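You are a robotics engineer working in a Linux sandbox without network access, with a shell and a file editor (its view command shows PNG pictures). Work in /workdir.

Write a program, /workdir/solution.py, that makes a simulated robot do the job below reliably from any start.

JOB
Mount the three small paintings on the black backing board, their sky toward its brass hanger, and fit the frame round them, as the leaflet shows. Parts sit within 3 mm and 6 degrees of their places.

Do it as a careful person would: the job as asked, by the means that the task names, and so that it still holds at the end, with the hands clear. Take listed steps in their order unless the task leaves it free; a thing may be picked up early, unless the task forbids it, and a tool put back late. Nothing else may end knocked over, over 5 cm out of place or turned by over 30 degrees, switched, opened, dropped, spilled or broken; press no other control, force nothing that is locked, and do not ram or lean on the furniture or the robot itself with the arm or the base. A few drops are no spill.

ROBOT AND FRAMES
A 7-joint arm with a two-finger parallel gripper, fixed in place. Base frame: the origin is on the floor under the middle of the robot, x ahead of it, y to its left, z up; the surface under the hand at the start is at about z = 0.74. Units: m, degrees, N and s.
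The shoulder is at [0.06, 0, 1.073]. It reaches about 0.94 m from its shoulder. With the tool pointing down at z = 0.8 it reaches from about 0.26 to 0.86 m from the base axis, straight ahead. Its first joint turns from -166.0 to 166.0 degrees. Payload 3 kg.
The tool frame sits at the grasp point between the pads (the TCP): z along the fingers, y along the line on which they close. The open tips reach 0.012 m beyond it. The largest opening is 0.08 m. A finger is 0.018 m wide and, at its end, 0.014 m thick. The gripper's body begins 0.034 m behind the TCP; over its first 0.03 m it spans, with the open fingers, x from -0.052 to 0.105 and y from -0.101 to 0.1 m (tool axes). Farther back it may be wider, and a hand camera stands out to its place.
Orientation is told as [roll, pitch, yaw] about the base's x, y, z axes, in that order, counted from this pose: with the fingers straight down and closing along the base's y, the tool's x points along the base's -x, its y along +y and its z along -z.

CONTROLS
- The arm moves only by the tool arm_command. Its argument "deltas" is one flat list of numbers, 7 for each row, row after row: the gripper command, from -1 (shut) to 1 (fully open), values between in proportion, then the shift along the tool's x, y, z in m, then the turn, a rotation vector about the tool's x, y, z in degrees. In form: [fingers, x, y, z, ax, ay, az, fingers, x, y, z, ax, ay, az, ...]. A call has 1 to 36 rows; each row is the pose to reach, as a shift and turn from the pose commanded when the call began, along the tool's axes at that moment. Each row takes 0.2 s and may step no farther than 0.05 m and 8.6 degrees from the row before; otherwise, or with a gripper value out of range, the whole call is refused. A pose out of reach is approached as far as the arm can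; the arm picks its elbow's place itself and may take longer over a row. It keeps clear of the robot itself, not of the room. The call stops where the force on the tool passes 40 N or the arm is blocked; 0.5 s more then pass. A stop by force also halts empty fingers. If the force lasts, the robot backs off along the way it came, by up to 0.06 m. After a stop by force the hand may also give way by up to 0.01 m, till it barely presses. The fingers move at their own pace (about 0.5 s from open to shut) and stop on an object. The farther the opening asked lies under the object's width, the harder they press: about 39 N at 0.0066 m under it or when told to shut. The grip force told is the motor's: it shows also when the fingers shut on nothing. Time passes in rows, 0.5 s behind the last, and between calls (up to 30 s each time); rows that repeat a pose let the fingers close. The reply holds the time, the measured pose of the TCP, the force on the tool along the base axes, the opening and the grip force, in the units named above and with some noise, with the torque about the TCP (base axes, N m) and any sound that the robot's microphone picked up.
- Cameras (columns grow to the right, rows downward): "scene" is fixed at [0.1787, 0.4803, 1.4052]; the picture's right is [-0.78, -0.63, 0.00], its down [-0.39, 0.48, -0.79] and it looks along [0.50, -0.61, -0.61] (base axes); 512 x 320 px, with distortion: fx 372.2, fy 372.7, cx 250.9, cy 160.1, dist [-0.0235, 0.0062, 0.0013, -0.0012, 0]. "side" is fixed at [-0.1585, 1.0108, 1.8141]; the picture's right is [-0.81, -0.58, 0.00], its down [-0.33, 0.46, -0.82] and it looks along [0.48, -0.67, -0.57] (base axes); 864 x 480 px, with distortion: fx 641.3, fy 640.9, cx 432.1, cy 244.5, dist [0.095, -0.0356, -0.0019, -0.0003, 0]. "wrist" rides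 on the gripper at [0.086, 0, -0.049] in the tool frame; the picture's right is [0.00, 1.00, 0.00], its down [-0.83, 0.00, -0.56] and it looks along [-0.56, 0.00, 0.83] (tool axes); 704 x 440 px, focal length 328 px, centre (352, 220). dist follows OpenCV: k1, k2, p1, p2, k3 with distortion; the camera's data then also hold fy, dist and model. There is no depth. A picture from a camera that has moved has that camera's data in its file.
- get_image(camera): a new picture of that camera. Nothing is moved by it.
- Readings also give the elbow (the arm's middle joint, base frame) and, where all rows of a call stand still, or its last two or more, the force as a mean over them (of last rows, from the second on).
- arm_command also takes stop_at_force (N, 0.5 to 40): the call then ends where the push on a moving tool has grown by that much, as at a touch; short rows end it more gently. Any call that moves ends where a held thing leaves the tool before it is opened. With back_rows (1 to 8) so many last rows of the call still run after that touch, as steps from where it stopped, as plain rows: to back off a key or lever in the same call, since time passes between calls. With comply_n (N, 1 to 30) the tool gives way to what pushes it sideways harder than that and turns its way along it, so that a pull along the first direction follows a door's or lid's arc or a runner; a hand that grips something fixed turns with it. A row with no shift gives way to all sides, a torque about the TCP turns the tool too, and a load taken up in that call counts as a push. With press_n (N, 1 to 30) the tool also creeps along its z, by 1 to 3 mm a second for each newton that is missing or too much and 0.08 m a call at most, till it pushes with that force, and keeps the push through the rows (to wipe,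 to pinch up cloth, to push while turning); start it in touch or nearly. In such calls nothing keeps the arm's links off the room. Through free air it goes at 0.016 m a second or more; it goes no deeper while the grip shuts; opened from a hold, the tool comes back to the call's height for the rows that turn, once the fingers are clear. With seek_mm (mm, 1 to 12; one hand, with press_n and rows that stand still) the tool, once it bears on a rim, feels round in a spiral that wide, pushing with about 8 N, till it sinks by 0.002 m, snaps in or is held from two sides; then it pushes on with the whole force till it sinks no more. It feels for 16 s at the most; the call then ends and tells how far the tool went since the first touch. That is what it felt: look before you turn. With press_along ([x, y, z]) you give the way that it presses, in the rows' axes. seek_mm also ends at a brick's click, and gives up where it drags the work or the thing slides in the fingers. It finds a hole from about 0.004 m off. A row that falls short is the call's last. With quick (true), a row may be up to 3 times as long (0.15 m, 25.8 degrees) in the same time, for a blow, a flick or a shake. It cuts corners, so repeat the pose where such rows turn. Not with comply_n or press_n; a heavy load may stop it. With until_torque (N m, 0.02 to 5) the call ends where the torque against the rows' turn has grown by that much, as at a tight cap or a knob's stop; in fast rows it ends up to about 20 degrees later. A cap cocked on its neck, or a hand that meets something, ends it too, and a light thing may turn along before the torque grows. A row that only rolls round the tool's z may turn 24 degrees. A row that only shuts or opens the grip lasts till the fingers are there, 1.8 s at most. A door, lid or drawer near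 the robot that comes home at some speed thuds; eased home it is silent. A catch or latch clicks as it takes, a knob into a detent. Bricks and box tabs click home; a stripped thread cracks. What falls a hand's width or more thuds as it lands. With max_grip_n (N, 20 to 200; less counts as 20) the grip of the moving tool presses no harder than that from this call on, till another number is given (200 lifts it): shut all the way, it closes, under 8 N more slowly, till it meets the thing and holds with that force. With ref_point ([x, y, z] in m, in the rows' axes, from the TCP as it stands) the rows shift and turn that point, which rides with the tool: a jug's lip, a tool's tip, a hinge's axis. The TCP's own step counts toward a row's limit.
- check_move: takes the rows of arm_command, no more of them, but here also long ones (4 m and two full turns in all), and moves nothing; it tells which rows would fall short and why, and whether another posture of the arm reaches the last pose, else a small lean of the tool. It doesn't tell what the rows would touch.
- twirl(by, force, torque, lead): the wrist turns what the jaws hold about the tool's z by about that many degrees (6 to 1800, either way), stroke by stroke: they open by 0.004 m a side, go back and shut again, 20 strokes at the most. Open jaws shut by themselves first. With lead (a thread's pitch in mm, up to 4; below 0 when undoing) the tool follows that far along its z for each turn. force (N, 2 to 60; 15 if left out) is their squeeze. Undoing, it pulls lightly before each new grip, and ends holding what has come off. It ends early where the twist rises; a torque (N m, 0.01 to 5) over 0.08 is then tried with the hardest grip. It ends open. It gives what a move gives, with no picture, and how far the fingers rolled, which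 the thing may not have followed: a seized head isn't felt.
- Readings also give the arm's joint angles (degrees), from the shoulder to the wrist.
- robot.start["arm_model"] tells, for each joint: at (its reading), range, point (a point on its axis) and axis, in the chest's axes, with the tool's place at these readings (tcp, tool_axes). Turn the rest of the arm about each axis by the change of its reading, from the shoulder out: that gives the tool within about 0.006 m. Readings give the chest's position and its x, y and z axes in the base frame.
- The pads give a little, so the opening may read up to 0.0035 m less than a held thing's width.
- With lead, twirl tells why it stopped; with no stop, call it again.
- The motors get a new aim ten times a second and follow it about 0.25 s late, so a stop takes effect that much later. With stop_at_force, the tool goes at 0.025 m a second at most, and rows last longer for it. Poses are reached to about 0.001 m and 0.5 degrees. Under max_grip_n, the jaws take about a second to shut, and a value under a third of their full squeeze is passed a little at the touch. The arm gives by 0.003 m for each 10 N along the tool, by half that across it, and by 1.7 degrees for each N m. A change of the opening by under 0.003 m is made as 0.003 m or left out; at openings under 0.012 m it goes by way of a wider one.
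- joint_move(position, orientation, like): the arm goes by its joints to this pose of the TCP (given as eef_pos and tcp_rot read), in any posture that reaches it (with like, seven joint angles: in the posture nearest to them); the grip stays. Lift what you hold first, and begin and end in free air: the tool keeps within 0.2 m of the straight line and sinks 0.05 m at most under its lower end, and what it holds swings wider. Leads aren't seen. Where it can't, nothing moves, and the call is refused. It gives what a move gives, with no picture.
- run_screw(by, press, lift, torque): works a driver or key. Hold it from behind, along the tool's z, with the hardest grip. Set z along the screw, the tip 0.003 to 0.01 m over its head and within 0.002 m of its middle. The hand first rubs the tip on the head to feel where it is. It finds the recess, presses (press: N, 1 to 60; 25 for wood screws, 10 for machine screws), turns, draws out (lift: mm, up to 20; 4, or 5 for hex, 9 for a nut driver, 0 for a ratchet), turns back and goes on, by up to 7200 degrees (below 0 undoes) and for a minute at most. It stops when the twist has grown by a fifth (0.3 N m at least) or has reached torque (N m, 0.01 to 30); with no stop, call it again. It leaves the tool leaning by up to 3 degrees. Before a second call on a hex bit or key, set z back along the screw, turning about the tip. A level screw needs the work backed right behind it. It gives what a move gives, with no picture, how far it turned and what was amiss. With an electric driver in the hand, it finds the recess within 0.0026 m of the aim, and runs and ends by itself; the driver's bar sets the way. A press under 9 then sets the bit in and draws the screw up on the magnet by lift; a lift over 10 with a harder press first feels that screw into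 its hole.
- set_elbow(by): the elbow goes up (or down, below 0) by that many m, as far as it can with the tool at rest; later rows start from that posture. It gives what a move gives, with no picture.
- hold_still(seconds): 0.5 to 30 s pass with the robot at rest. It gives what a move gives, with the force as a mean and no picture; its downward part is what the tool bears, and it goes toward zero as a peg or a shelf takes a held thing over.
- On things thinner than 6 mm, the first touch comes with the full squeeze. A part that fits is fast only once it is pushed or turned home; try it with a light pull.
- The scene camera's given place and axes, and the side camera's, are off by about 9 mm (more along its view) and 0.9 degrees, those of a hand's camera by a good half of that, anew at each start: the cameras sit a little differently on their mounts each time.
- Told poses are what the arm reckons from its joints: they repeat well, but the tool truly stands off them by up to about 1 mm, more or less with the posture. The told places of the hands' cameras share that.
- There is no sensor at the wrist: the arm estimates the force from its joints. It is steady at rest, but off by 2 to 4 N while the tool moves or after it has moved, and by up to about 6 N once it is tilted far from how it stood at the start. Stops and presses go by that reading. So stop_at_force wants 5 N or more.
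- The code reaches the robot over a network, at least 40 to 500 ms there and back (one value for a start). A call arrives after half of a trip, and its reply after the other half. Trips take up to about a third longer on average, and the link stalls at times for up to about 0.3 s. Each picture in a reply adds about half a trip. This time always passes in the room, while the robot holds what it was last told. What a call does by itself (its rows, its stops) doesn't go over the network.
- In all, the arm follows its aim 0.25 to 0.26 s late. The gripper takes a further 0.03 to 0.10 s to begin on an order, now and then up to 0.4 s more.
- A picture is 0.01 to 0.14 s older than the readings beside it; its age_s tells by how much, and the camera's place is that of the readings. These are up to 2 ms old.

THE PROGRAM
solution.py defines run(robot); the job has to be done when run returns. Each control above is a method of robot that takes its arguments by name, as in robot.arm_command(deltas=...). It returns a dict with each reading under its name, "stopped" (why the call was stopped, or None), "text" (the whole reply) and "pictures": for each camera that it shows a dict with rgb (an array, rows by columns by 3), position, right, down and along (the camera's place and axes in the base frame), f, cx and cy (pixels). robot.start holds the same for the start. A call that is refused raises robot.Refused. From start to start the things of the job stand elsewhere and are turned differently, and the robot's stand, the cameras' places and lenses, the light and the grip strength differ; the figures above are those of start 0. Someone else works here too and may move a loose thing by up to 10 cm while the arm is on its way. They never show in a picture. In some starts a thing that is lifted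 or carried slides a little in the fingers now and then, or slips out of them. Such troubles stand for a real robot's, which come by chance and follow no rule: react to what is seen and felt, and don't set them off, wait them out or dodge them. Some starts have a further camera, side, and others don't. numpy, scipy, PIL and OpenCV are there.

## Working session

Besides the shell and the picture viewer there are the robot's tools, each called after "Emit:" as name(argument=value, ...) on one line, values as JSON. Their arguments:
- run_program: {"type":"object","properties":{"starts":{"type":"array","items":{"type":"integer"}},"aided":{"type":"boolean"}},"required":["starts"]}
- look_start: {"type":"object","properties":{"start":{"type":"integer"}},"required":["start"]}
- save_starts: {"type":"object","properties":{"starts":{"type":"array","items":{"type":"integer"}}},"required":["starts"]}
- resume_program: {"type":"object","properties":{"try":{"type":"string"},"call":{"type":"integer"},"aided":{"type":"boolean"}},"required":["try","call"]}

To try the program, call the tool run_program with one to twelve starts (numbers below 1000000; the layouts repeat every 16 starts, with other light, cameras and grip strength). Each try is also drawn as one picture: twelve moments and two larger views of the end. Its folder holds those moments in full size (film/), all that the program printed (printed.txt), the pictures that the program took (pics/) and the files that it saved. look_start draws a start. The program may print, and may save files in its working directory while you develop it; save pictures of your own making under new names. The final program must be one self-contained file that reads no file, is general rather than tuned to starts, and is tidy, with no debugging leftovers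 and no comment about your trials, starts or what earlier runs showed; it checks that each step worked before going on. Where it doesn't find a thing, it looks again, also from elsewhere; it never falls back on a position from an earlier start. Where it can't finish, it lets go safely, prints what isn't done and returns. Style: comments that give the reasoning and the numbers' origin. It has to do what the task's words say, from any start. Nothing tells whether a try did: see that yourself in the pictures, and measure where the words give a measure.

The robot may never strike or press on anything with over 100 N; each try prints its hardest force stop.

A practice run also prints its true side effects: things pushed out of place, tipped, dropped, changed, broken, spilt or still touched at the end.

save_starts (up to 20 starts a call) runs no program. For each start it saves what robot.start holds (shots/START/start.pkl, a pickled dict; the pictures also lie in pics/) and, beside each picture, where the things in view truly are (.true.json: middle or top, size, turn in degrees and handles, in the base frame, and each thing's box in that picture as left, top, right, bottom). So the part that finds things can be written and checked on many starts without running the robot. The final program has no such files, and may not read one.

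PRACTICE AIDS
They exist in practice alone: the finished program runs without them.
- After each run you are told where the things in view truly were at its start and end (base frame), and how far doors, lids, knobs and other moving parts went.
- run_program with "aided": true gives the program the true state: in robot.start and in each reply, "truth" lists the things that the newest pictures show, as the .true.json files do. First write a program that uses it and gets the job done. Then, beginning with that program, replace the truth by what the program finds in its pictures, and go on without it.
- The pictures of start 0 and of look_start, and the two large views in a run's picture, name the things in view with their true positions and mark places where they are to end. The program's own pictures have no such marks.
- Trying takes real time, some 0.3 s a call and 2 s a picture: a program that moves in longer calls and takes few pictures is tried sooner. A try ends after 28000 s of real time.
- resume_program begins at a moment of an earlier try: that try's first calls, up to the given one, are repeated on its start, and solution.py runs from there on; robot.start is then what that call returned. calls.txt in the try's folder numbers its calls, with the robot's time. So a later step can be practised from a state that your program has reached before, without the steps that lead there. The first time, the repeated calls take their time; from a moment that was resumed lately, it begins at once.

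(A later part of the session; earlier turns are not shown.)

View /tmp/scene0.png

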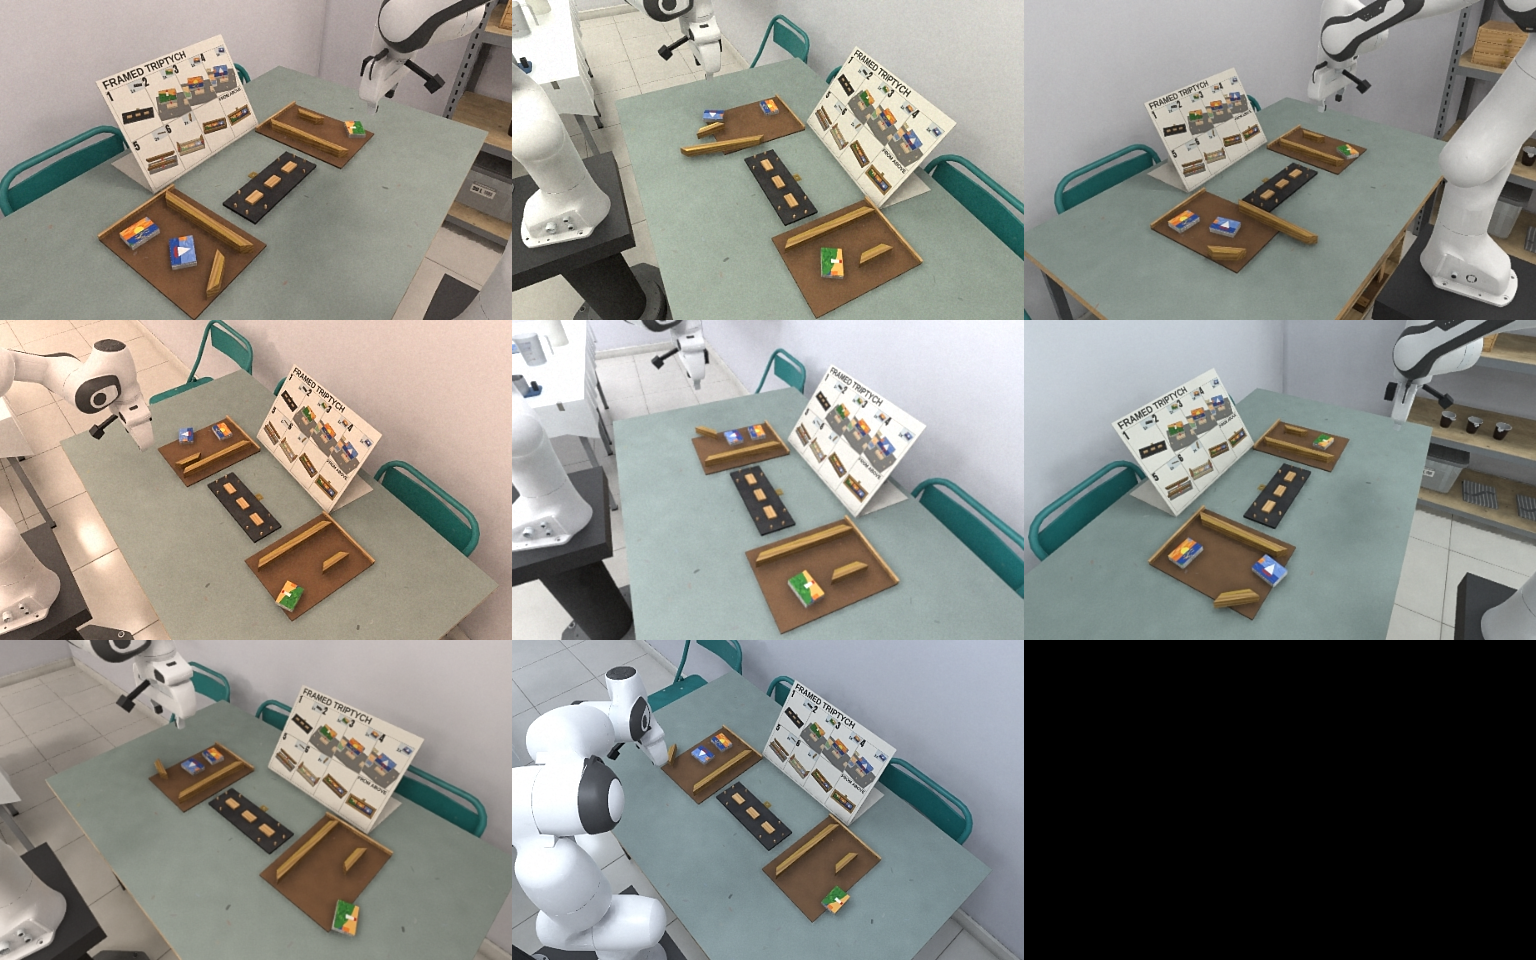

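View /tmp/scene1.png

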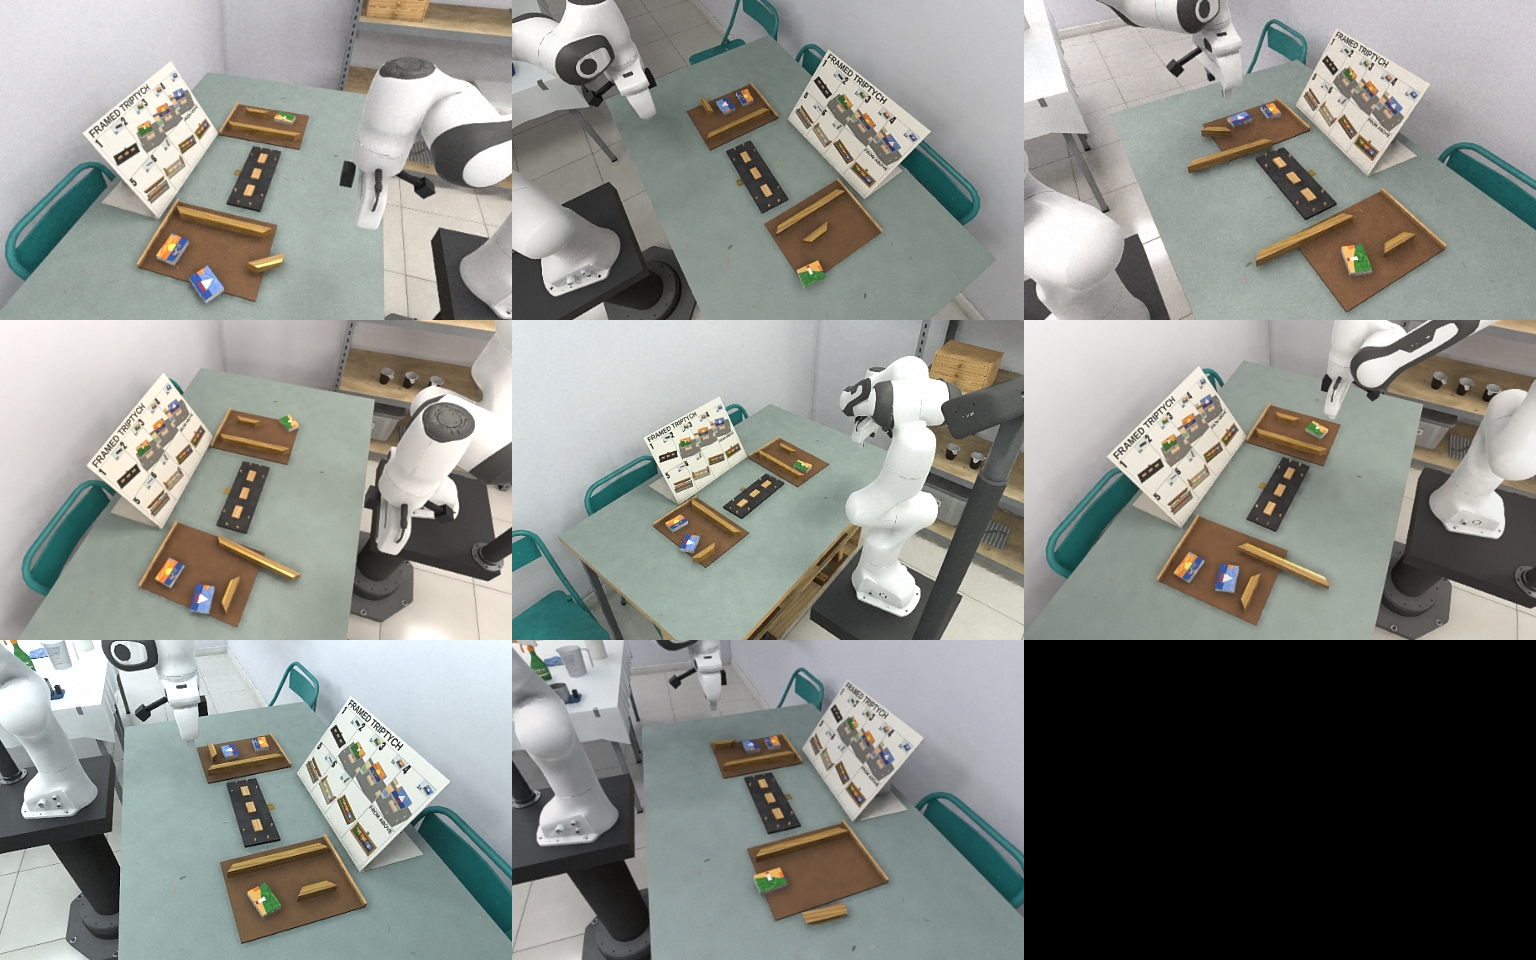

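```bash
mkdir -p /workdir/dev; cd /workdir; cat > dev/base0.py <<'EOF'
import numpy as np, cv2, pickle, json
from scipy.spatial.transform import Rotation as Rot
R0=np.diag([-1.,1,-1])
def rot_of(rpy): return Rot.from_euler('xyz',rpy,degrees=True).as_matrix()@R0
def rpy_of(R): return Rot.from_matrix(R@R0.T).as_euler('xyz',degrees=True)
class Arm:
    def __init__(s,robot):
        s.r=robot; s.last=robot.start; s.p=np.array(robot.start['eef_pos']); s.R=rot_of(robot.start['tcp_rot']); s.g=1.0; s.n=0
    def go(s,p,R=None,g=None,step=0.04,astep=7,hold=0,**kw):
        p=np.array(p,float); R=s.R if R is None else R
        if g is not None: s.g=g
        while True:
            d=s.R.T@(p-s.p); rv=Rot.from_matrix(s.R.T@R).as_rotvec(degrees=True)
            n=max(1,int(np.ceil(max(np.linalg.norm(d)/step,np.linalg.norm(rv)/astep))))
            m=min(n,36-hold)
            rows=[[s.g,*(d*(i+1)/n),*(rv*(i+1)/n)] for i in range(m)]
            rows+= [rows[-1]]*hold
            o=s.r.arm_command(deltas=[float(x) for r in rows for x in r],**kw); s.last=o
            s.p=s.p+s.R@(d*m/n); s.R=s.R@Rot.from_rotvec(rv*m/n,degrees=True).as_matrix()
            e=np.array(o['eef_pos'])-s.p
            print('go',np.round(s.p,4),'err',np.round(e*1000,1),'rot',o['tcp_rot'],'F',o['contact_force'],'gap',o['finger_gap'],o['grasp_force'],o['stopped'],list(o['pictures']), o['time_s'])
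            if o['stopped'] or np.linalg.norm(e)>0.005:
                s.p=np.array(o['eef_pos']); s.R=rot_of(o['tcp_rot']); print(o['text']); return o
            if m==n: return o
    def cam(s,target,dist,yaw,down):
        # camera looks at target from dist; down = angle of view below horizontal
        R=rot_of([0,down-55.9,yaw])
        al=R@np.array([-0.5605,0,0.8281])
        c=np.array(target)-al*dist
        return s.go(c-R@np.array([0.086,0,-0.049]),R)
    def snap(s,name,cam='wrist'):
        o=s.r.get_image(camera=cam)
        pickle.dump(o,open(name+'.pkl','wb'))
        cv2.imwrite(name+'.png',o['pictures'][cam]['rgb'][:,:,::-1])
        return o
EOF
cat dev/base0.py > solution.py; cat >> solution.py <<'EOF'
def run(robot):
    a=Arm(robot)
    print(robot.start.get('truth'))
    o=a.cam([0.61,-0.13,0.75],0.5,0,85); print(o['text']); print(o.keys()); o=a.snap('over'); print(o['text'],o.keys())
    a.cam([0.85,-0.13,0.86],0.3,0,40); a.snap('leaf')
    a.cam([0.85,-0.04,0.86],0.2,0,40); a.snap('leafL')
    a.cam([0.85,-0.22,0.86],0.2,0,40); a.snap('leafR')
    a.cam([0.82,-0.22,0.79],0.19,0,45); a.snap('leafR2')
    a.cam([0.82,-0.04,0.79],0.19,0,45); a.snap('leafL2')
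    a.cam([0.61,-0.13,0.75],0.19,0,56); a.snap('board56')
    a.cam([0.61,-0.13,0.75],0.19,0,90); a.snap('board90')
    a.cam([0.69,-0.455,0.76],0.17,0,90); a.snap('short90')
    a.cam([0.69,-0.455,0.76],0.17,0,56); a.snap('short56')
    a.cam([0.69,-0.455,0.76],0.17,-90,50); a.snap('short50b')
    a.cam([0.544,-0.489,0.76],0.16,-50,90); a.snap('light90')
    a.cam([0.65,0.18,0.76],0.2,0,90); a.snap('boat90')
    a.cam([0.517,0.168,0.76],0.16,31,50); a.snap('s2a')
    a.cam([0.517,0.168,0.76],0.16,-59,50); a.snap('s2b')
EOF
```

```text
(no output)
```

Emit:
run_program(starts=[0], aided=true)

```text
start 0: the program ran to its end; ended at 45 s after 30 calls; force stops 0; side effects: none; picture: runs/002_start0/film.png
truly, at the start (base frame, m): backing board middle [0.61, -0.13, 0.749], turned -90.0 degrees; lighthouse painting middle [0.544, -0.489, 0.754], turned -50.0 degrees; sunset painting middle [0.725, 0.195, 0.754], turned -96.0 degrees; sailing boat painting middle [0.612, 0.172, 0.754], turned 142.0 degrees; long frame moulding middle [0.635, 0.085, 0.759], turned 0.0 degrees; long frame moulding middle [0.635, -0.345, 0.759], turned 0.0 degrees; short frame moulding middle [0.69, -0.455, 0.759], turned 0.0 degrees; short frame moulding middle [0.517, 0.168, 0.759], turned 121.0 degrees; moulding parts board middle [0.64, -0.41, 0.749], turned -90.0 degrees
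truly, at the end (base frame, m): backing board middle [0.61, -0.13, 0.749], turned -90.0 degrees; lighthouse painting middle [0.544, -0.489, 0.754], turned -50.0 degrees; sunset painting middle [0.725, 0.195, 0.754], turned -96.0 degrees; sailing boat painting middle [0.612, 0.172, 0.754], turned 142.0 degrees; long frame moulding middle [0.635, 0.085, 0.759], turned 0.0 degrees; long frame moulding middle [0.635, -0.345, 0.759], turned 0.0 degrees; short frame moulding middle [0.69, -0.455, 0.759], turned 0.0 degrees; short frame moulding middle [0.517, 0.168, 0.759], turned 121.0 degrees; painting parts board middle [0.64, 0.15, 0.749], turned -90.0 degrees
.8
go [ 0.7929 -0.22    0.965 ] err [ 0.4 -0.2 -0.2] rot [0.2, -15.8, 0.1] F [0.4, -0.4, 0.8] gap 0.08 0.1 None [] 11.2
go [ 0.7794 -0.22    0.8925] err [ 0.1 -0.3 -0.6] rot [-0.1, -10.8, 0.0] F [-1.0, -0.5, 1.1] gap 0.08 0.0 None [] 12.9
go [ 0.7794 -0.04    0.8925] err [ 0.3 -0.2  0.2] rot [-0.2, -10.9, -0.1] F [1.3, -1.3, 0.2] gap 0.08 0.1 None [] 15.2
go [ 0.5897 -0.13    0.8584] err [-0.6 -0.1  0. ] rot [0.1, 0.0, 0.3] F [0.9, 0.3, 0.0] gap 0.08 0.0 None [] 17.8
go [ 0.6538 -0.13    0.8512] err [ 0.2  0.2 -0.2] rot [-0.4, 34.0, 0.0] F [-2.8, 1.2, 1.8] gap 0.08 0.0 None [] 20.2
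go [ 0.7338 -0.455   0.8412] err [-45.1 179.3   6.1] rot [0.1, 34.1, 0.3] F [-0.5, 1.9, 1.1] gap 0.08 0.1 None [] 23.2
time_s: 23.2
eef_pos: [0.6887, -0.2757, 0.8473]
tcp_rot: [0.1, 34.1, 0.3]
contact_force: [-0.5, 1.9, 1.1]
moment: [-0.29, -0.06, 0.05]
finger_gap: 0.08
grasp_force: 0.1
joint angles: [-13.1, 78.3, -26.8, 25.4, 12.4, 109.9, -25.8]
elbow: [0.368, -0.11, 1.0652]
out of reach, approached as far as the arm can: row 5 (row 5: the arm is stretched; short by 0.036 m and 0.0 degrees)
joints allow a turn about the tool's z of: [150.0, -190.0]
chest position: [-0.0001, -0.0, 1.0732]
chest axes: [[1.0, 0.0, 0.0], [0.0, 1.0, 0.0], [0.0, 0.0, 1.0]]
go [ 0.6809 -0.455   0.8518] err [-1.6  0.1 -0.1] rot [-0.1, 0.2, -0.5] F [-0.2, 0.5, 0.0] gap 0.08 0.1 None [] 25.9
go [ 0.69   -0.4363  0.8503] err [-0.9 -0.3 -0.8] rot [0.0, -6.1, -90.5] F [-1.1, -1.4, 0.4] gap 0.08 0.1 None [] 29.9
go [ 0.5721 -0.5225  0.8312] err [46.1 36.   7. ] rot [-3.4, 17.8, -67.3] F [-1.7, 1.1, 0.1] gap 0.08 0.0 None [] 32.2
time_s: 32.2
eef_pos: [0.6182, -0.4865, 0.8382]
tcp_rot: [-3.4, 17.8, -67.3]
contact_force: [-1.7, 1.1, 0.1]
moment: [-0.19, -0.16, -0.05]
finger_gap: 0.08
grasp_force: 0.0
joint angles: [-35.6, 78.8, -27.5, 24.8, 30.3, 97.0, 19.7]
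elbow: [0.3019, -0.22, 1.0629]
out of reach, approached as far as the arm can: row 5 (row 5: the arm is stretched; short by 0.004 m and 2.0 degrees)
joints allow a turn about the tool's z of: [100.0, -230.0]
chest position: [-0.0001, -0.0, 1.0732]
chest axes: [[1.0, -0.0002, 0.0], [0.0002, 1.0, 0.0], [0.0, 0.0, 1.0]]
go [0.6938 0.18   0.8712] err [ 1.9 -1.2 -1.2] rot [0.0, 34.1, -0.2] F [-2.0, 1.0, 1.6] gap 0.08 0.1 None [] 37.3
go [0.5065 0.1617 0.8427] err [ 2.2 -0.5 -0.3] rot [-0.1, -6.0, 30.9] F [0.9, 0.0, 0.1] gap 0.08 0.1 None [] 40.3
go [0.5107 0.1785 0.8427] err [ 2.1 -0.1 -0.7] rot [0.1, -6.0, -59.3] F [-0.2, -0.1, -0.3] gap 0.08 0.1 None [] 44.2
```

```bash
cd /workdir/runs/002_start0; ls . film pics; head -c 5000 printed.txt; cat calls.txt | head; python3 -c "
from PIL import Image
def m(names,out,n=2):
    ims=[Image.open(x+'.png') for x in names]; w,h=ims[0].size
    M=Image.new('RGB',(w*n,h*(-(-len(ims)//n))))
    for i,im in enumerate(ims): M.paste(im,((i%n)*w,(i//n)*h))
    M.save(out)
m(['over','leaf','leafL','leafR','leafL2','leafR2'],'/tmp/a.png')
m(['board56','board90','short56','short50b','boat90','s2a','s2b','light90'],'/tmp/b.png')
"
```

```text
.:
board56.pkl
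board56.png
board90.pkl
board90.png
boat90.pkl
boat90.png
calls.txt
film
film.png
leaf.pkl
leaf.png
leafL.pkl
leafL.png
leafL2.pkl
leafL2.png
leafR.pkl
leafR.png
leafR2.pkl
leafR2.png
light90.pkl
light90.png
over.pkl
over.png
pics
printed.txt
s2a.pkl
s2a.png
s2b.pkl
s2b.png
short50b.pkl
short50b.png
short56.pkl
short56.png
short90.pkl
short90.png
solution.py

film:
00_0s.png
01_7s.png
02_7s.png
03_13s.png
04_18s.png
05_23s.png
06_23s.png
07_30s.png
08_37s.png
09_44s.png
10_44s.png
11_45s.png

pics:
000_scene.json
000_scene.png
000_side.json
000_side.png
000_wrist.json
000_wrist.png
002_wrist.json
002_wrist.png
005_wrist.json
005_wrist.png
007_wrist.json
007_wrist.png
009_wrist.json
009_wrist.png
012_wrist.json
012_wrist.png
014_wrist.json
014_wrist.png
016_wrist.json
016_wrist.png
019_wrist.json
019_wrist.png
022_wrist.json
022_wrist.png
024_wrist.json
024_wrist.png
027_wrist.json
027_wrist.png
029_wrist.json
029_wrist.png
032_wrist.json
032_wrist.png
034_wrist.json
034_wrist.png
037_wrist.json
037_wrist.png
[{'name': 'backing board', 'centre': [0.61, -0.13, 0.749], 'size': [0.274, 0.124, 0.018], 'yaw': -90.0, 'tilt': 0, 'foot_top_z': [0.74, 0.758]}, {'name': 'lighthouse painting', 'centre': [0.544, -0.489, 0.754], 'size': [0.07, 0.05, 0.016], 'yaw': -50.0, 'tilt': 0, 'foot_top_z': [0.746, 0.762]}, {'name': 'sunset painting', 'centre': [0.725, 0.195, 0.754], 'size': [0.07, 0.05, 0.016], 'yaw': -96.0, 'tilt': 0, 'foot_top_z': [0.746, 0.762]}, {'name': 'sailing boat painting', 'centre': [0.612, 0.172, 0.754], 'size': [0.07, 0.05, 0.016], 'yaw': 142.0, 'tilt': 0, 'foot_top_z': [0.746, 0.762]}, {'name': 'long frame moulding', 'centre': [0.635, 0.085, 0.759], 'size': [0.273, 0.02, 0.026], 'yaw': 0.0, 'tilt': 0, 'foot_top_z': [0.746, 0.772]}, {'name': 'long frame moulding', 'centre':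 [0.635, -0.345, 0.759], 'size': [0.273, 0.02, 0.026], 'yaw': 0.0, 'tilt': 0, 'foot_top_z': [0.746, 0.772]}, {'name': 'short frame moulding', 'centre': [0.69, -0.455, 0.759], 'size': [0.101, 0.02, 0.026], 'yaw': 0.0, 'tilt': 0, 'foot_top_z': [0.746, 0.772]}, {'name': 'short frame moulding', 'centre': [0.517, 0.168, 0.759], 'size': [0.101, 0.02, 0.026], 'yaw': 121.0, 'tilt': 0, 'foot_top_z': [0.746, 0.772]}, {'name': 'moulding parts board', 'centre': [0.64, -0.41, 0.749], 'size': [0.22, 0.3, 0.018], 'yaw': -90.0, 'tilt': 0, 'foot_top_z': [0.74, 0.758]}]
go [ 0.6178 -0.13    1.1634] err [-0.7 -1.1 -0.3] rot [-0.3, 29.2, -0.2] F [-1.3, 1.7, 0.4] gap 0.08 0.0 None [] 3.1
time_s: 3.1
eef_pos: [0.6171, -0.1311, 1.1631]
tcp_rot: [-0.3, 29.2, -0.2]
contact_force: [-1.3, 1.7, 0.4]
moment: [-0.21, -0.12, -0.06]
finger_gap: 0.08
grasp_force: 0.0
joint angles: [14.7, 28.1, -36.3, 69.2, 5.9, 115.0, -21.0]
elbow: [0.2731, 0.0051, 1.3211]
joints allow a turn about the tool's z of: [170.0, -190.0]
chest position: [-0.0001, -0.0, 1.0732]
chest axes: [[1.0, 0.0, 0.0], [0.0, 1.0, 0.0], [0.0, 0.0, 1.0]]
dict_keys(['stopped', 'text', 'time_s', 'eef_pos', 'tcp_rot', 'contact_force', 'moment', 'finger_gap', 'grasp_force', 'joint angles', 'elbow', "joints allow a turn about the tool's z of", 'chest position', 'chest axes', 'truth', 'pictures'])
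taken dict_keys(['stopped', 'text', 'taken', 'truth', 'pictures'])
go [ 0.7164 -0.13    1.0293] err [ 0.3 -0.5 -0.8] rot [0.1, -15.8, 0.0] F [-2.0, -0.6, 0.2] gap 0.08 0.1 None [] 6.5
go [ 0.7929 -0.04    0.965 ] err [0.7 0.2 0.4] rot [0.0, -15.8, -0.1] F [-0.6, -0.8, 0.1] gap 0.08 0.1 None [] 8.8
go [ 0.7929 -0.22    0.965 ] err [ 0.4 -0.2 -0.2] rot [0.2, -15.8, 0.1] F [0.4, -0.4, 0.8] gap 0.08 0.1 None [] 11.2
go [ 0.7794 -0.22    0.8925] err [ 0.1 -0.3 -0.6] rot [-0.1, -10.8, 0.0] F [-1.0, -0.5, 1.1] gap 0.08 0.0 None [] 12.9
go [ 0.7794 -0.04    0.8925] err [ 0.3 -0.2  0.2] rot [-0.2, -10.9, -0.1] F [1.3, -1.3, 0.2] gap 0.08 0.1 None [] 15.2
go [ 0.5897 -0.13    0.8584] err [-0.6 -0.1  0. ] rot [0.1, 0.0, 0.3] F [0.9, 0.3, 0.0] gap 0.08 0.0 None [] 17.8
go [ 0.6538 -0.13    0.8512] err [ 0.2  0.2 -0.2] rot [-0.4, 34.0, 0.0] F [-2.8, 1.2, 1.8] gap 0.08 0.0 None [] 20.2
go [ 0.7338 -0.455   0.8412] err [-45.1 179.3   6.1] rot [0.1, 34.1, 0.3] F [-0.5, 1.9, 1.1] gap 0.08 0.1 None [] 23.2
time_s: 23.2
eef_pos: [0.6887, -0.2757, 0.8473]
tcp_rot: [0.1, 34.1, 0.3]
contact_force: [-0.5, 1.9, 1.1]
moment: [-0.29, -0.06, 0.05]
finger_gap: 0.08
grasp_force: 0.1
joint angles: [-13.1, 78.3, -26.8, 25.4, 12.4, 109.9, -25.8]
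elbow: [0.368, -0.11, 1.0652]
out of reach, approached as far as the arm can: row 5 (row 5: the arm is stretched; short by 0.036 m and 0.0 degrees)
joints allow a turn about the tool's z of: [150.0, -190.0]
chest position: [-0.0001, -0.0, 1.0732]
chest axes: [[1.0, 0.0, 0.0], [0.0, 1.0, 0.0], [0.0, 0.0, 1.0]]
go [ 0.6809 -0.455   0.8518] err [-1.6  0.1 -0.1] rot [-0.1, 0.2, -0.5] F [-0.2, 0.5, 0.0] gap 0.08 0.1 None [] 25.9
go [ 0.69   -0.4363  0.8503] err [-0.9 -0.3 -0.8] rot [0.0, -6.1, -90.5] F [-1.1, -1.4, 0.4] gap 0.08 0.1 None [] 29.9
go [ 0.5721 -0.5225  0.8312] err [46.1 36.   7. ] rot [-3.4, 17.8, -67.3] F [-1.7, 1.1, 0.1] gap 0.08 0.0 None [] 32.2
time_s: 32.2
eef_pos: [0.6182, -0.4865, 0.8382]
tcp_rot: [-3.4, 17.8, -67.3]
contact_force: [-1.7, 1.1, 0.1]
moment: [-0.19, -0.16, -0.05]
finger_gap: 0.08
grasp_force: 0.0
joint angles: [-35.6, 78.8, -27.5, 24.8, 30.3, 97.0, 19.7]
elbow: [0.3019, -0.22, 1.0629]
out of reach, approached as far as the arm can: row 5 (row 5: the arm is stretched; short by 0.004 m and 2.0 degrees)
joints allow a turn about the tool's z of: [100.0, -230.0]
chest position: [-0.0001, -0.0, 1.0732]
chest axes: [[1.0, -0.0002, 0.0], [0.0002, 1.0, 0.0], [0.0, 0.0, 1.0]]
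go [0.6938 0.18   0.8712] err [ 1.9 -1.2 -1.2] rot [0.0, 34.1, -0.2] F [-2.0, 1.0, 1.6] gap 0.08 0.1 None [] 37.3
go [0.5065 0.1617 0.8427] err [ 2.2 -0.5 -0.3] rot [-0.1, -6.0, 30.9] F [0.9, 0.0, 0.1] gap 0.08 0.1 None [] 40.3
go [0.5107 0.1785 0.8427] err [ 2.1 -0.1 -0.7] rot [0.1, -6.0, -59.3] F [-0.2, -0.1, -0.3] gap 0.08 0.1 None [] 44.2
1 3.1 s arm_command
2 3.4 s get_image
3 6.5 s arm_command
4 7.0 s get_image
5 8.8 s arm_command
6 9.2 s get_image
7 11.2 s arm_command
8 11.5 s get_image
9 12.9 s arm_command
10 13.3 s get_image
```

View /tmp/a.png

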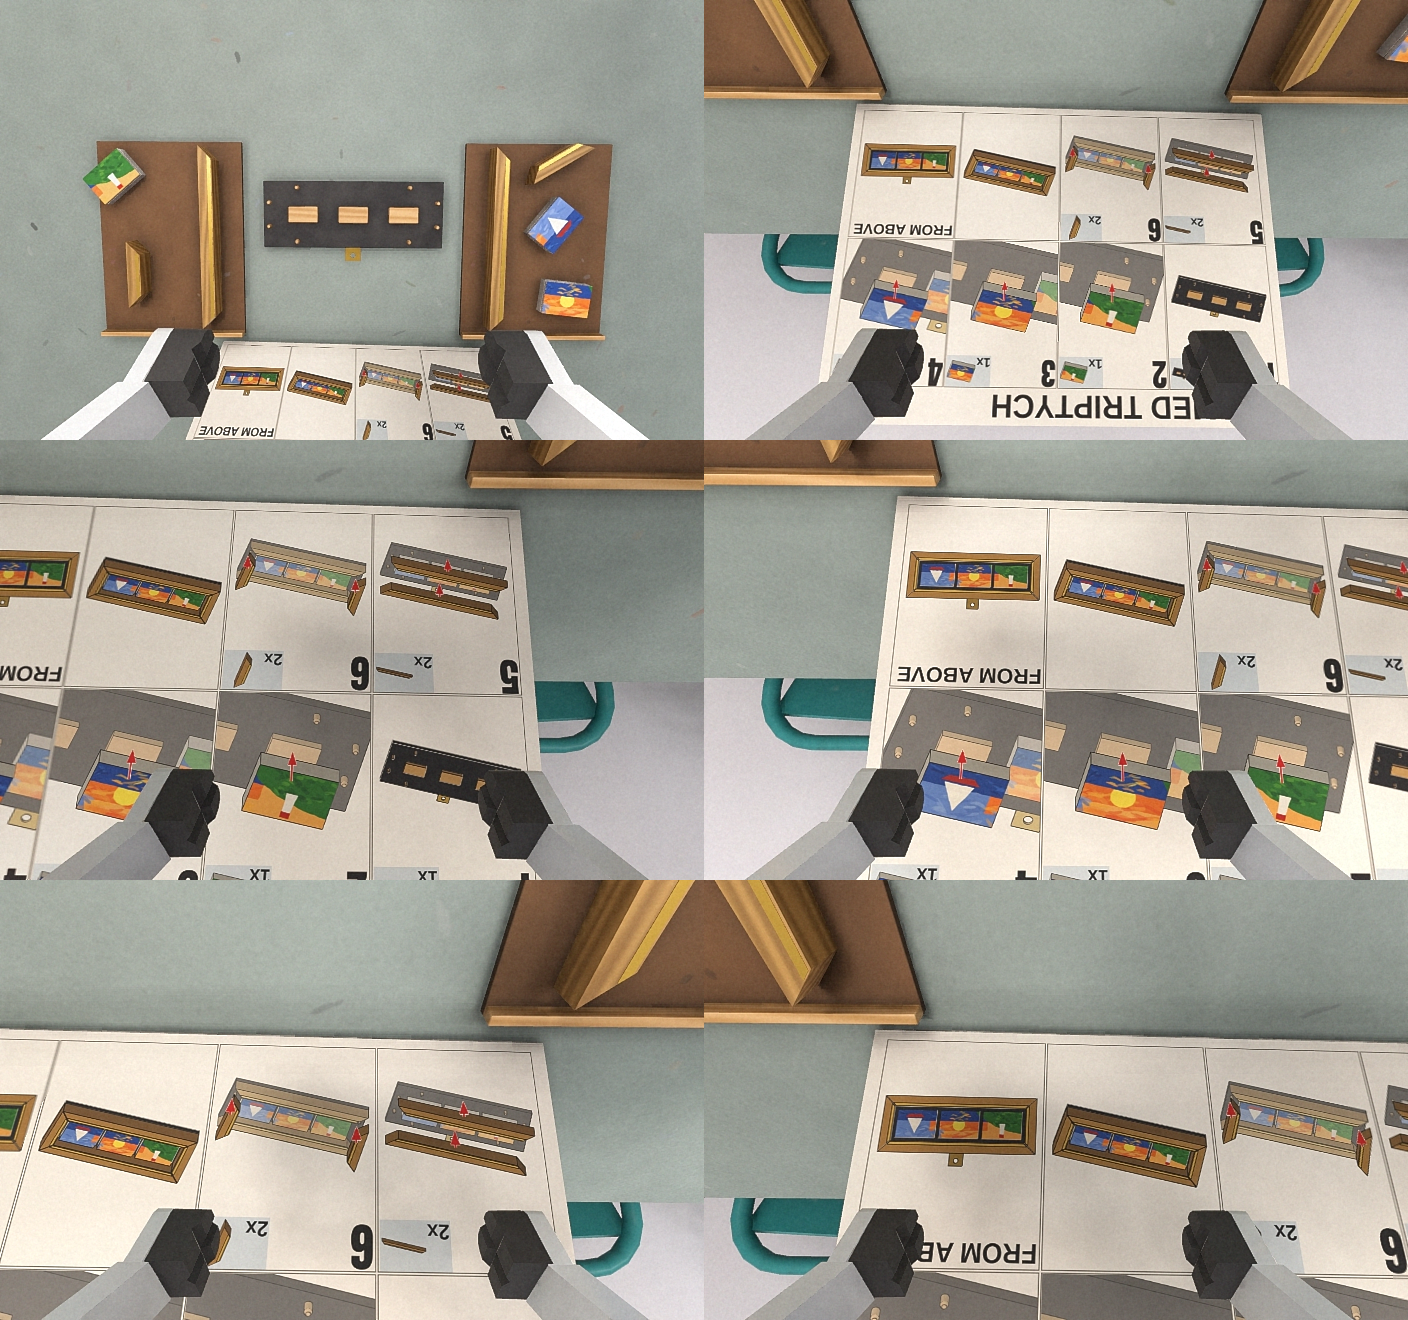

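View /tmp/b.png

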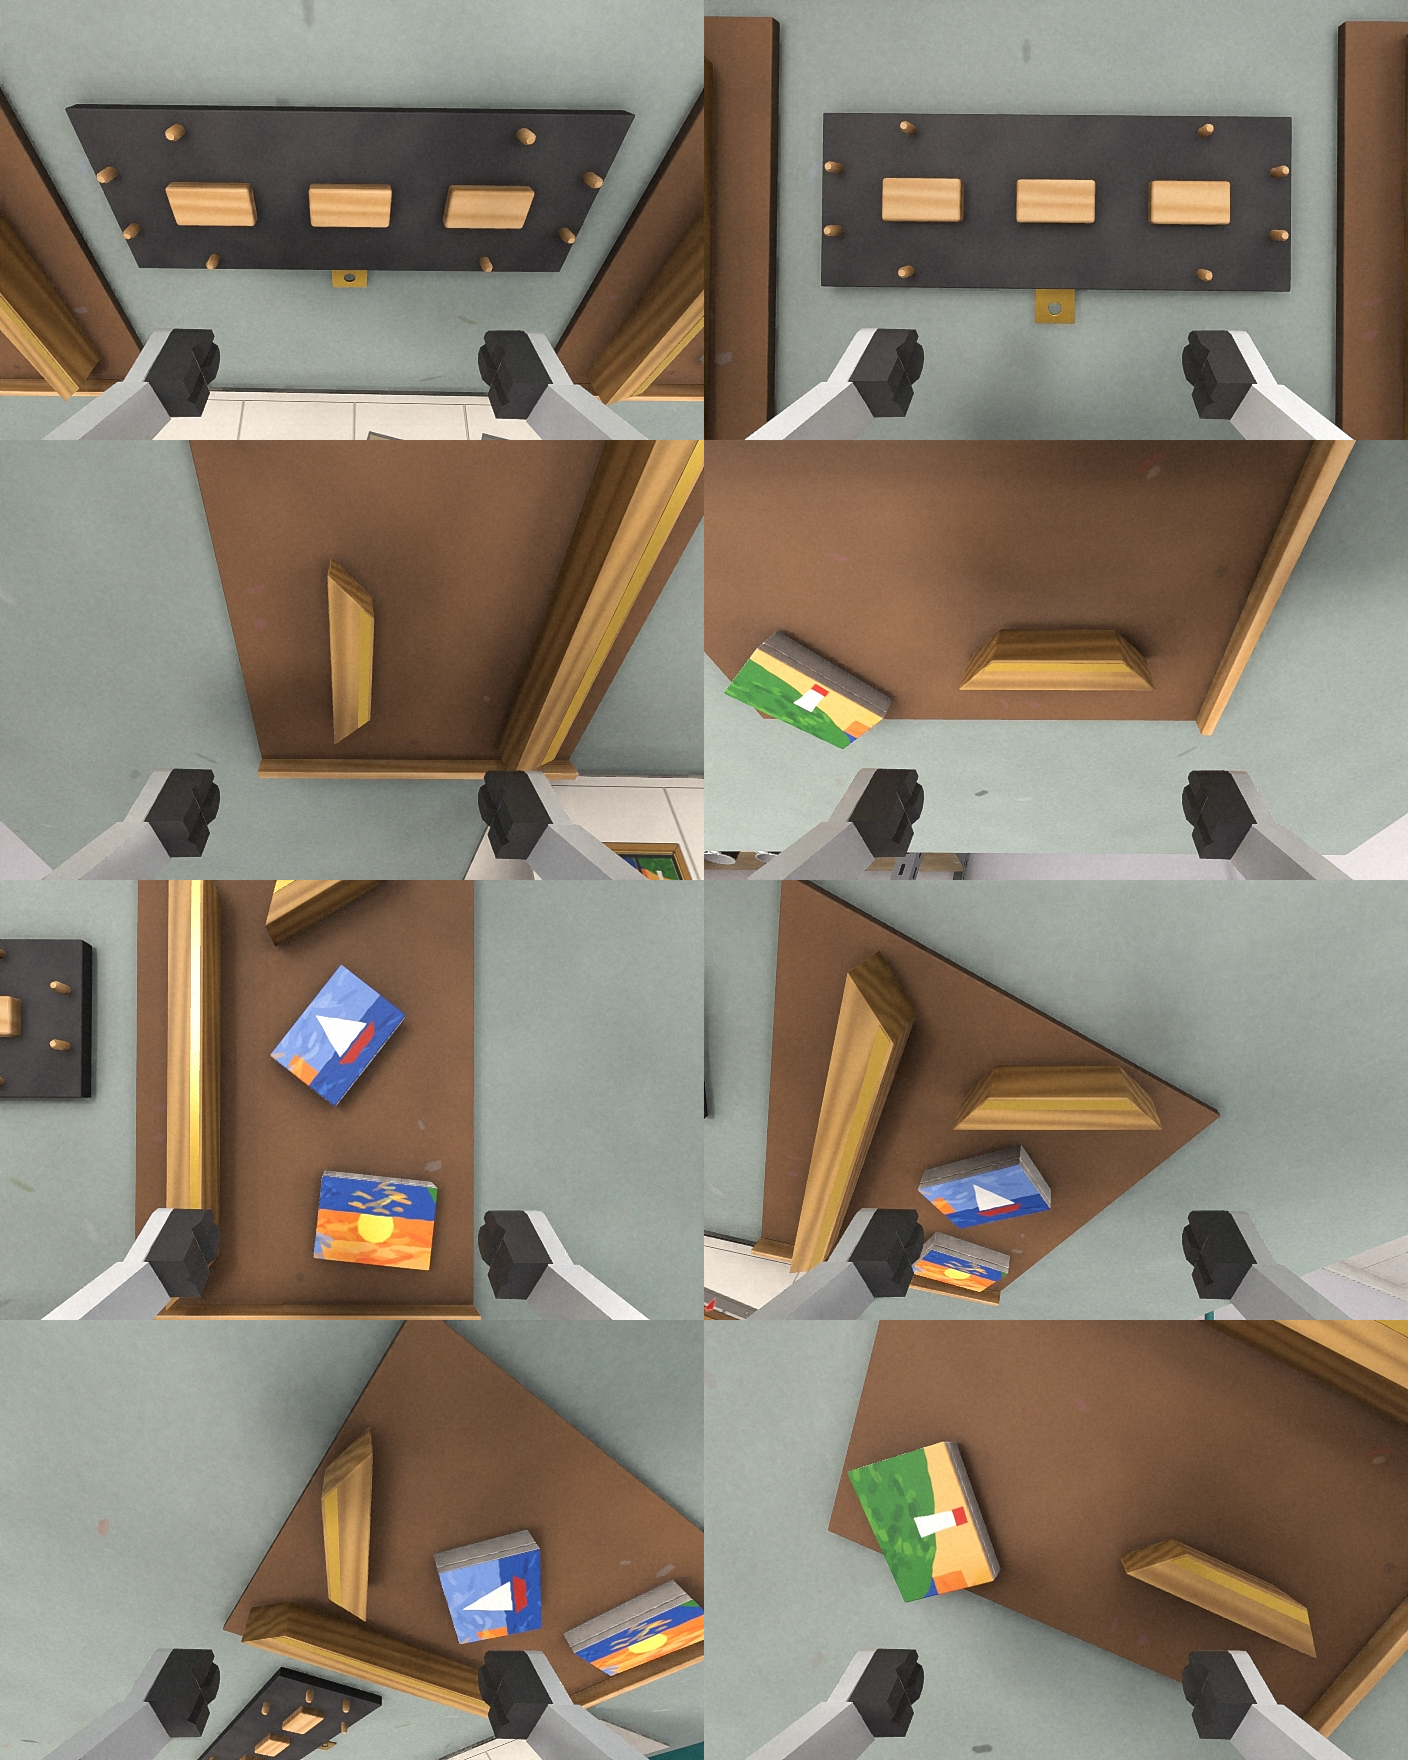

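View /workdir/runs/002_start0/film.png

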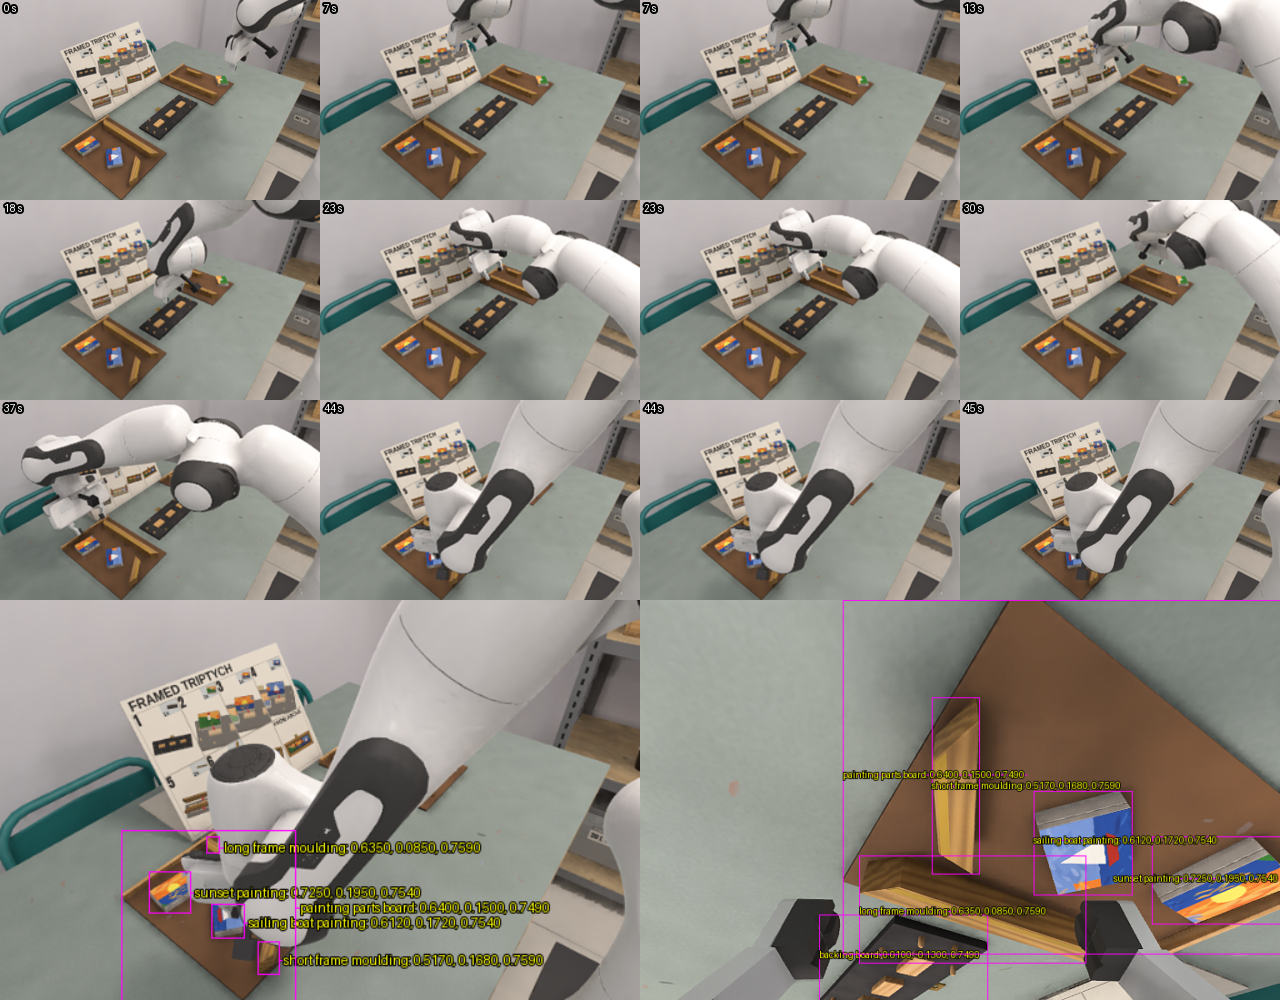

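```bash
cd /workdir
cat dev/base0.py > solution.py; cat >> solution.py <<'EOF'
def run(robot):
    a=Arm(robot)
    B=[0.60,-0.13,0.75]
    for i,(y,dn,d) in enumerate([(0,85,.2),(-60,60,.22),(-120,56,.22),(-170,56,.2),(-90,56,.3),(60,60,.22),(120,56,.22),(0,56,.35)]):
        a.cam(B,d,y,dn); a.snap(f'b{i}')
    a.cam([0.60,-0.03,0.75],0.14,0,45); a.snap('b8')
    a.cam([0.60,-0.03,0.75],0.14,0,85); a.snap('b9')
    a.go([0.55,0.1,0.9],rot_of([0,0,0]))
    S=[0.517,0.168,0.76]
    for i,(y,dn,d) in enumerate([(31,88,.15),(-59,88,.15),(-59,35,.16),(-149,56,.15),(31,40,.16),(121,56,.15)]):
        a.cam(S,d,y,dn); a.snap(f's{i}')
    a.go([0.517,0.168,0.85],rot_of([0,0,31]))
    a.go([0.517,0.168,0.85],rot_of([0,0,-59]),g=-1,hold=3); a.snap('shut')
    a.go([0.517,0.168,0.80],g=0.1,hold=3); a.snap('s6')
    a.go([0.517,0.168,0.774],step=0.01); a.snap('s7')
    a.go(a.p,g=-1,hold=3); a.snap('s8')
    a.go([0.517,0.168,0.9]); a.snap('held')
    a.go([0.45,0.25,1.05],rot_of([0,0,0]))
    c=robot.start['pictures']['scene']
    z=-c['along']; y=c['right']; x=np.cross(y,z)
    for sg in (1,-1):
        R=np.c_[sg*x,sg*y,z]
        try:
            o=robot.joint_move(position=list(c['position']+0.13*c['along']),orientation=list(rpy_of(R))); print(o['text']); break
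        except robot.Refused as e: print(e)
    a.snap('under_s','scene')
    o=robot.joint_move(position=[0.45,0.25,1.05],orientation=[0,0,0],like=a.last['joint angles']); print(o['text'])
    a.go([0.517,0.168,0.8],rot_of([0,0,-59]))
    a.go([0.517,0.168,0.7745],step=0.005); a.go(a.p,g=0,hold=3)
    a.go([0.517,0.168,0.85]); a.go([0.612,0.172,0.82],rot_of([0,0,-38]),g=1); a.snap('p0')
    a.go([0.612,0.172,0.762],step=0.01); a.go(a.p,g=-1,hold=3); a.go([0.612,0.172,0.9]); a.snap('heldp')
    a.go([0.45,0.25,1.05],rot_of([0,0,0]))
    o=robot.joint_move(position=list(c['position']+0.11*c['along']),orientation=list(rpy_of(R))); print(o['text'])
    a.snap('under_p','scene')
EOF
```

```text
(no output)
```

Emit:
run_program(starts=[0], aided=true)

```text
start 0: the program ran to its end; ended at 116 s after 62 calls; force stops 0; side effects: tp boat is still touched; picture: runs/003_start0/film.png
truly, at the start (base frame, m): backing board middle [0.61, -0.13, 0.749], turned -90.0 degrees; lighthouse painting middle [0.544, -0.489, 0.754], turned -50.0 degrees; sunset painting middle [0.725, 0.195, 0.754], turned -96.0 degrees; sailing boat painting middle [0.612, 0.172, 0.754], turned 142.0 degrees; long frame moulding middle [0.635, 0.085, 0.759], turned 0.0 degrees; long frame moulding middle [0.635, -0.345, 0.759], turned 0.0 degrees; short frame moulding middle [0.69, -0.455, 0.759], turned 0.0 degrees; short frame moulding middle [0.517, 0.168, 0.759], turned 121.0 degrees; moulding parts board middle [0.64, -0.41, 0.749], turned -90.0 degrees
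truly, at the end (base frame, m): backing board middle [0.61, -0.13, 0.749], turned -90.0 degrees; lighthouse painting middle [0.544, -0.489, 0.754], turned -50.0 degrees; sunset painting middle [0.725, 0.195, 0.754], turned -96.0 degrees; sailing boat painting middle [0.229, 0.418, 1.343], turned -51.0 degrees; long frame moulding middle [0.635, 0.085, 0.759], turned 0.0 degrees; long frame moulding middle [0.635, -0.345, 0.759], turned 0.0 degrees; short frame moulding middle [0.69, -0.455, 0.759], turned 0.0 degrees; short frame moulding middle [0.517, 0.168, 0.759], turned 122.0 degrees
r [ 0.2 -0.1 -0.6] rot [0.1, -0.1, -59.1] F [0.4, 1.7, 2.9] gap 0.0191 39.1 None [] 77.3
go [0.517 0.168 0.9  ] err [-0.3 -0.3  0. ] rot [0.0, 0.0, -59.1] F [0.4, -1.5, -0.1] gap 0.0191 38.9 None [] 79.6
go [0.45 0.25 1.05] err [-0.  -0.2 -0.1] rot [0.0, 0.0, 0.3] F [0.2, -1.2, -0.3] gap 0.0191 39.6 None [] 82.8
it found no way there; nothing moved
time_s: 88.0
eef_pos: [0.2433, 0.4, 1.3262]
tcp_rot: [179.9, 52.0, 129.0]
contact_force: [-3.1, 2.2, 0.1]
moment: [0.27, -0.15, -0.28]
finger_gap: 0.0191
grasp_force: 39.2
joint angles: [100.0, -36.3, -51.8, 145.8, 105.7, 85.6, 49.7]
elbow: [0.149, -0.133, 1.358]
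chest position: [-0.0002, -0.0, 1.0732]
chest axes: [[1.0, 0.0, 0.0001], [0.0, 1.0, 0.0], [-0.0001, 0.0, 1.0]]
time_s: 92.7
eef_pos: [0.4499, 0.2498, 1.0501]
tcp_rot: [0.2, 0.2, 0.1]
contact_force: [-0.1, -1.0, -1.4]
moment: [0.09, -0.09, 0.06]
finger_gap: 0.0191
grasp_force: 39.3
joint angles: [122.9, 66.7, -110.0, 130.9, 59.8, 89.0, -12.0]
elbow: [-0.0271, 0.2761, 1.2241]
chest position: [-0.0001, -0.0, 1.0732]
chest axes: [[1.0, 0.0001, 0.0], [-0.0001, 1.0, 0.0], [0.0, 0.0, 1.0]]
go [0.517 0.168 0.8  ] err [-0.1 -0.4 -0.3] rot [0.2, 0.1, -58.8] F [-1.7, 0.4, 0.6] gap 0.0191 39.4 None [] 95.4
go [0.517  0.168  0.7745] err [ 0.  -0.1 -0.1] rot [0.2, 0.0, -58.7] F [-0.5, 0.8, 1.4] gap 0.0191 38.9 None [] 97.4
go [0.517  0.168  0.7745] err [-0.1 -0.1  0. ] rot [0.2, 0.0, -59.2] F [0.1, 1.1, 0.9] gap 0.04 0.0 None [] 99.3
go [0.517 0.168 0.85 ] err [-0.1  0.   0.1] rot [0.3, 0.0, -59.2] F [-0.4, 0.4, -0.7] gap 0.04 0.1 None [] 100.5
go [0.612 0.172 0.82 ] err [0.1 0.1 0. ] rot [-0.2, 0.2, -37.9] F [-1.9, -0.8, 1.5] gap 0.08 0.0 None [] 101.9
go [0.612 0.172 0.762] err [-0.1  0.   0. ] rot [0.0, 0.1, -38.1] F [0.0, -0.6, 2.9] gap 0.08 0.1 None [] 104.5
go [0.612 0.172 0.762] err [-0.2  0.1  0. ] rot [0.0, 0.1, -38.0] F [0.0, -0.2, 3.1] gap 0.0493 38.6 None [] 106.3
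go [0.612 0.172 0.9  ] err [-0.4 -0.3  0.1] rot [0.0, 0.1, -38.0] F [-0.5, -1.4, -1.8] gap 0.0493 38.9 None [] 107.9
go [0.45 0.25 1.05] err [-0.  -0.1  0.4] rot [-0.1, 0.1, -0.2] F [1.1, -0.7, 0.3] gap 0.0493 39.2 None [] 110.5
time_s: 114.9
eef_pos: [0.233, 0.4127, 1.3382]
tcp_rot: [-179.7, 52.3, 128.9]
contact_force: [-2.0, 1.5, 0.1]
moment: [0.31, -0.28, -0.33]
finger_gap: 0.0493
grasp_force: 39.0
joint angles: [103.7, -38.4, -51.1, 144.7, 107.1, 80.5, 49.0]
elbow: [0.1589, -0.136, 1.353]
chest position: [-0.0001, -0.0, 1.0732]
chest axes: [[1.0, 0.0, 0.0], [0.0, 1.0, 0.0], [0.0, 0.0, 1.0]]
```

```bash
cd /workdir; cat > dev/mont.py <<'EOF'
import sys
from PIL import Image
# usage: mont.py out ncols file[:x0,y0,x1,y1[:scale]] ...
out=sys.argv[1]; n=int(sys.argv[2]); ims=[]
for a in sys.argv[3:]:
    p=a.split(':'); im=Image.open(p[0]).convert('RGB')
    if len(p)>1 and p[1]: im=im.crop([int(v) for v in p[1].split(',')])
    if len(p)>2: im=im.resize((int(im.width*float(p[2])),int(im.height*float(p[2]))),Image.BICUBIC)
    ims.append(im)
w=max(i.width for i in ims); h=max(i.height for i in ims)
M=Image.new('RGB',(w*n,h*(-(-len(ims)//n))))
for i,im in enumerate(ims): M.paste(im,((i%n)*w,(i//n)*h))
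M.save(out)
EOF
cd runs/003_start0; python3 ../../dev/mont.py /tmp/a.png 2 under_s.png:100,60,420,260:2.2 under_p.png:100,60,420,260:2.2 held.png heldp.png shut.png s7.png s2.png:264,165,440,275:4 s1.png:176,90,528,330:1.83
```

```text
(no output)
```

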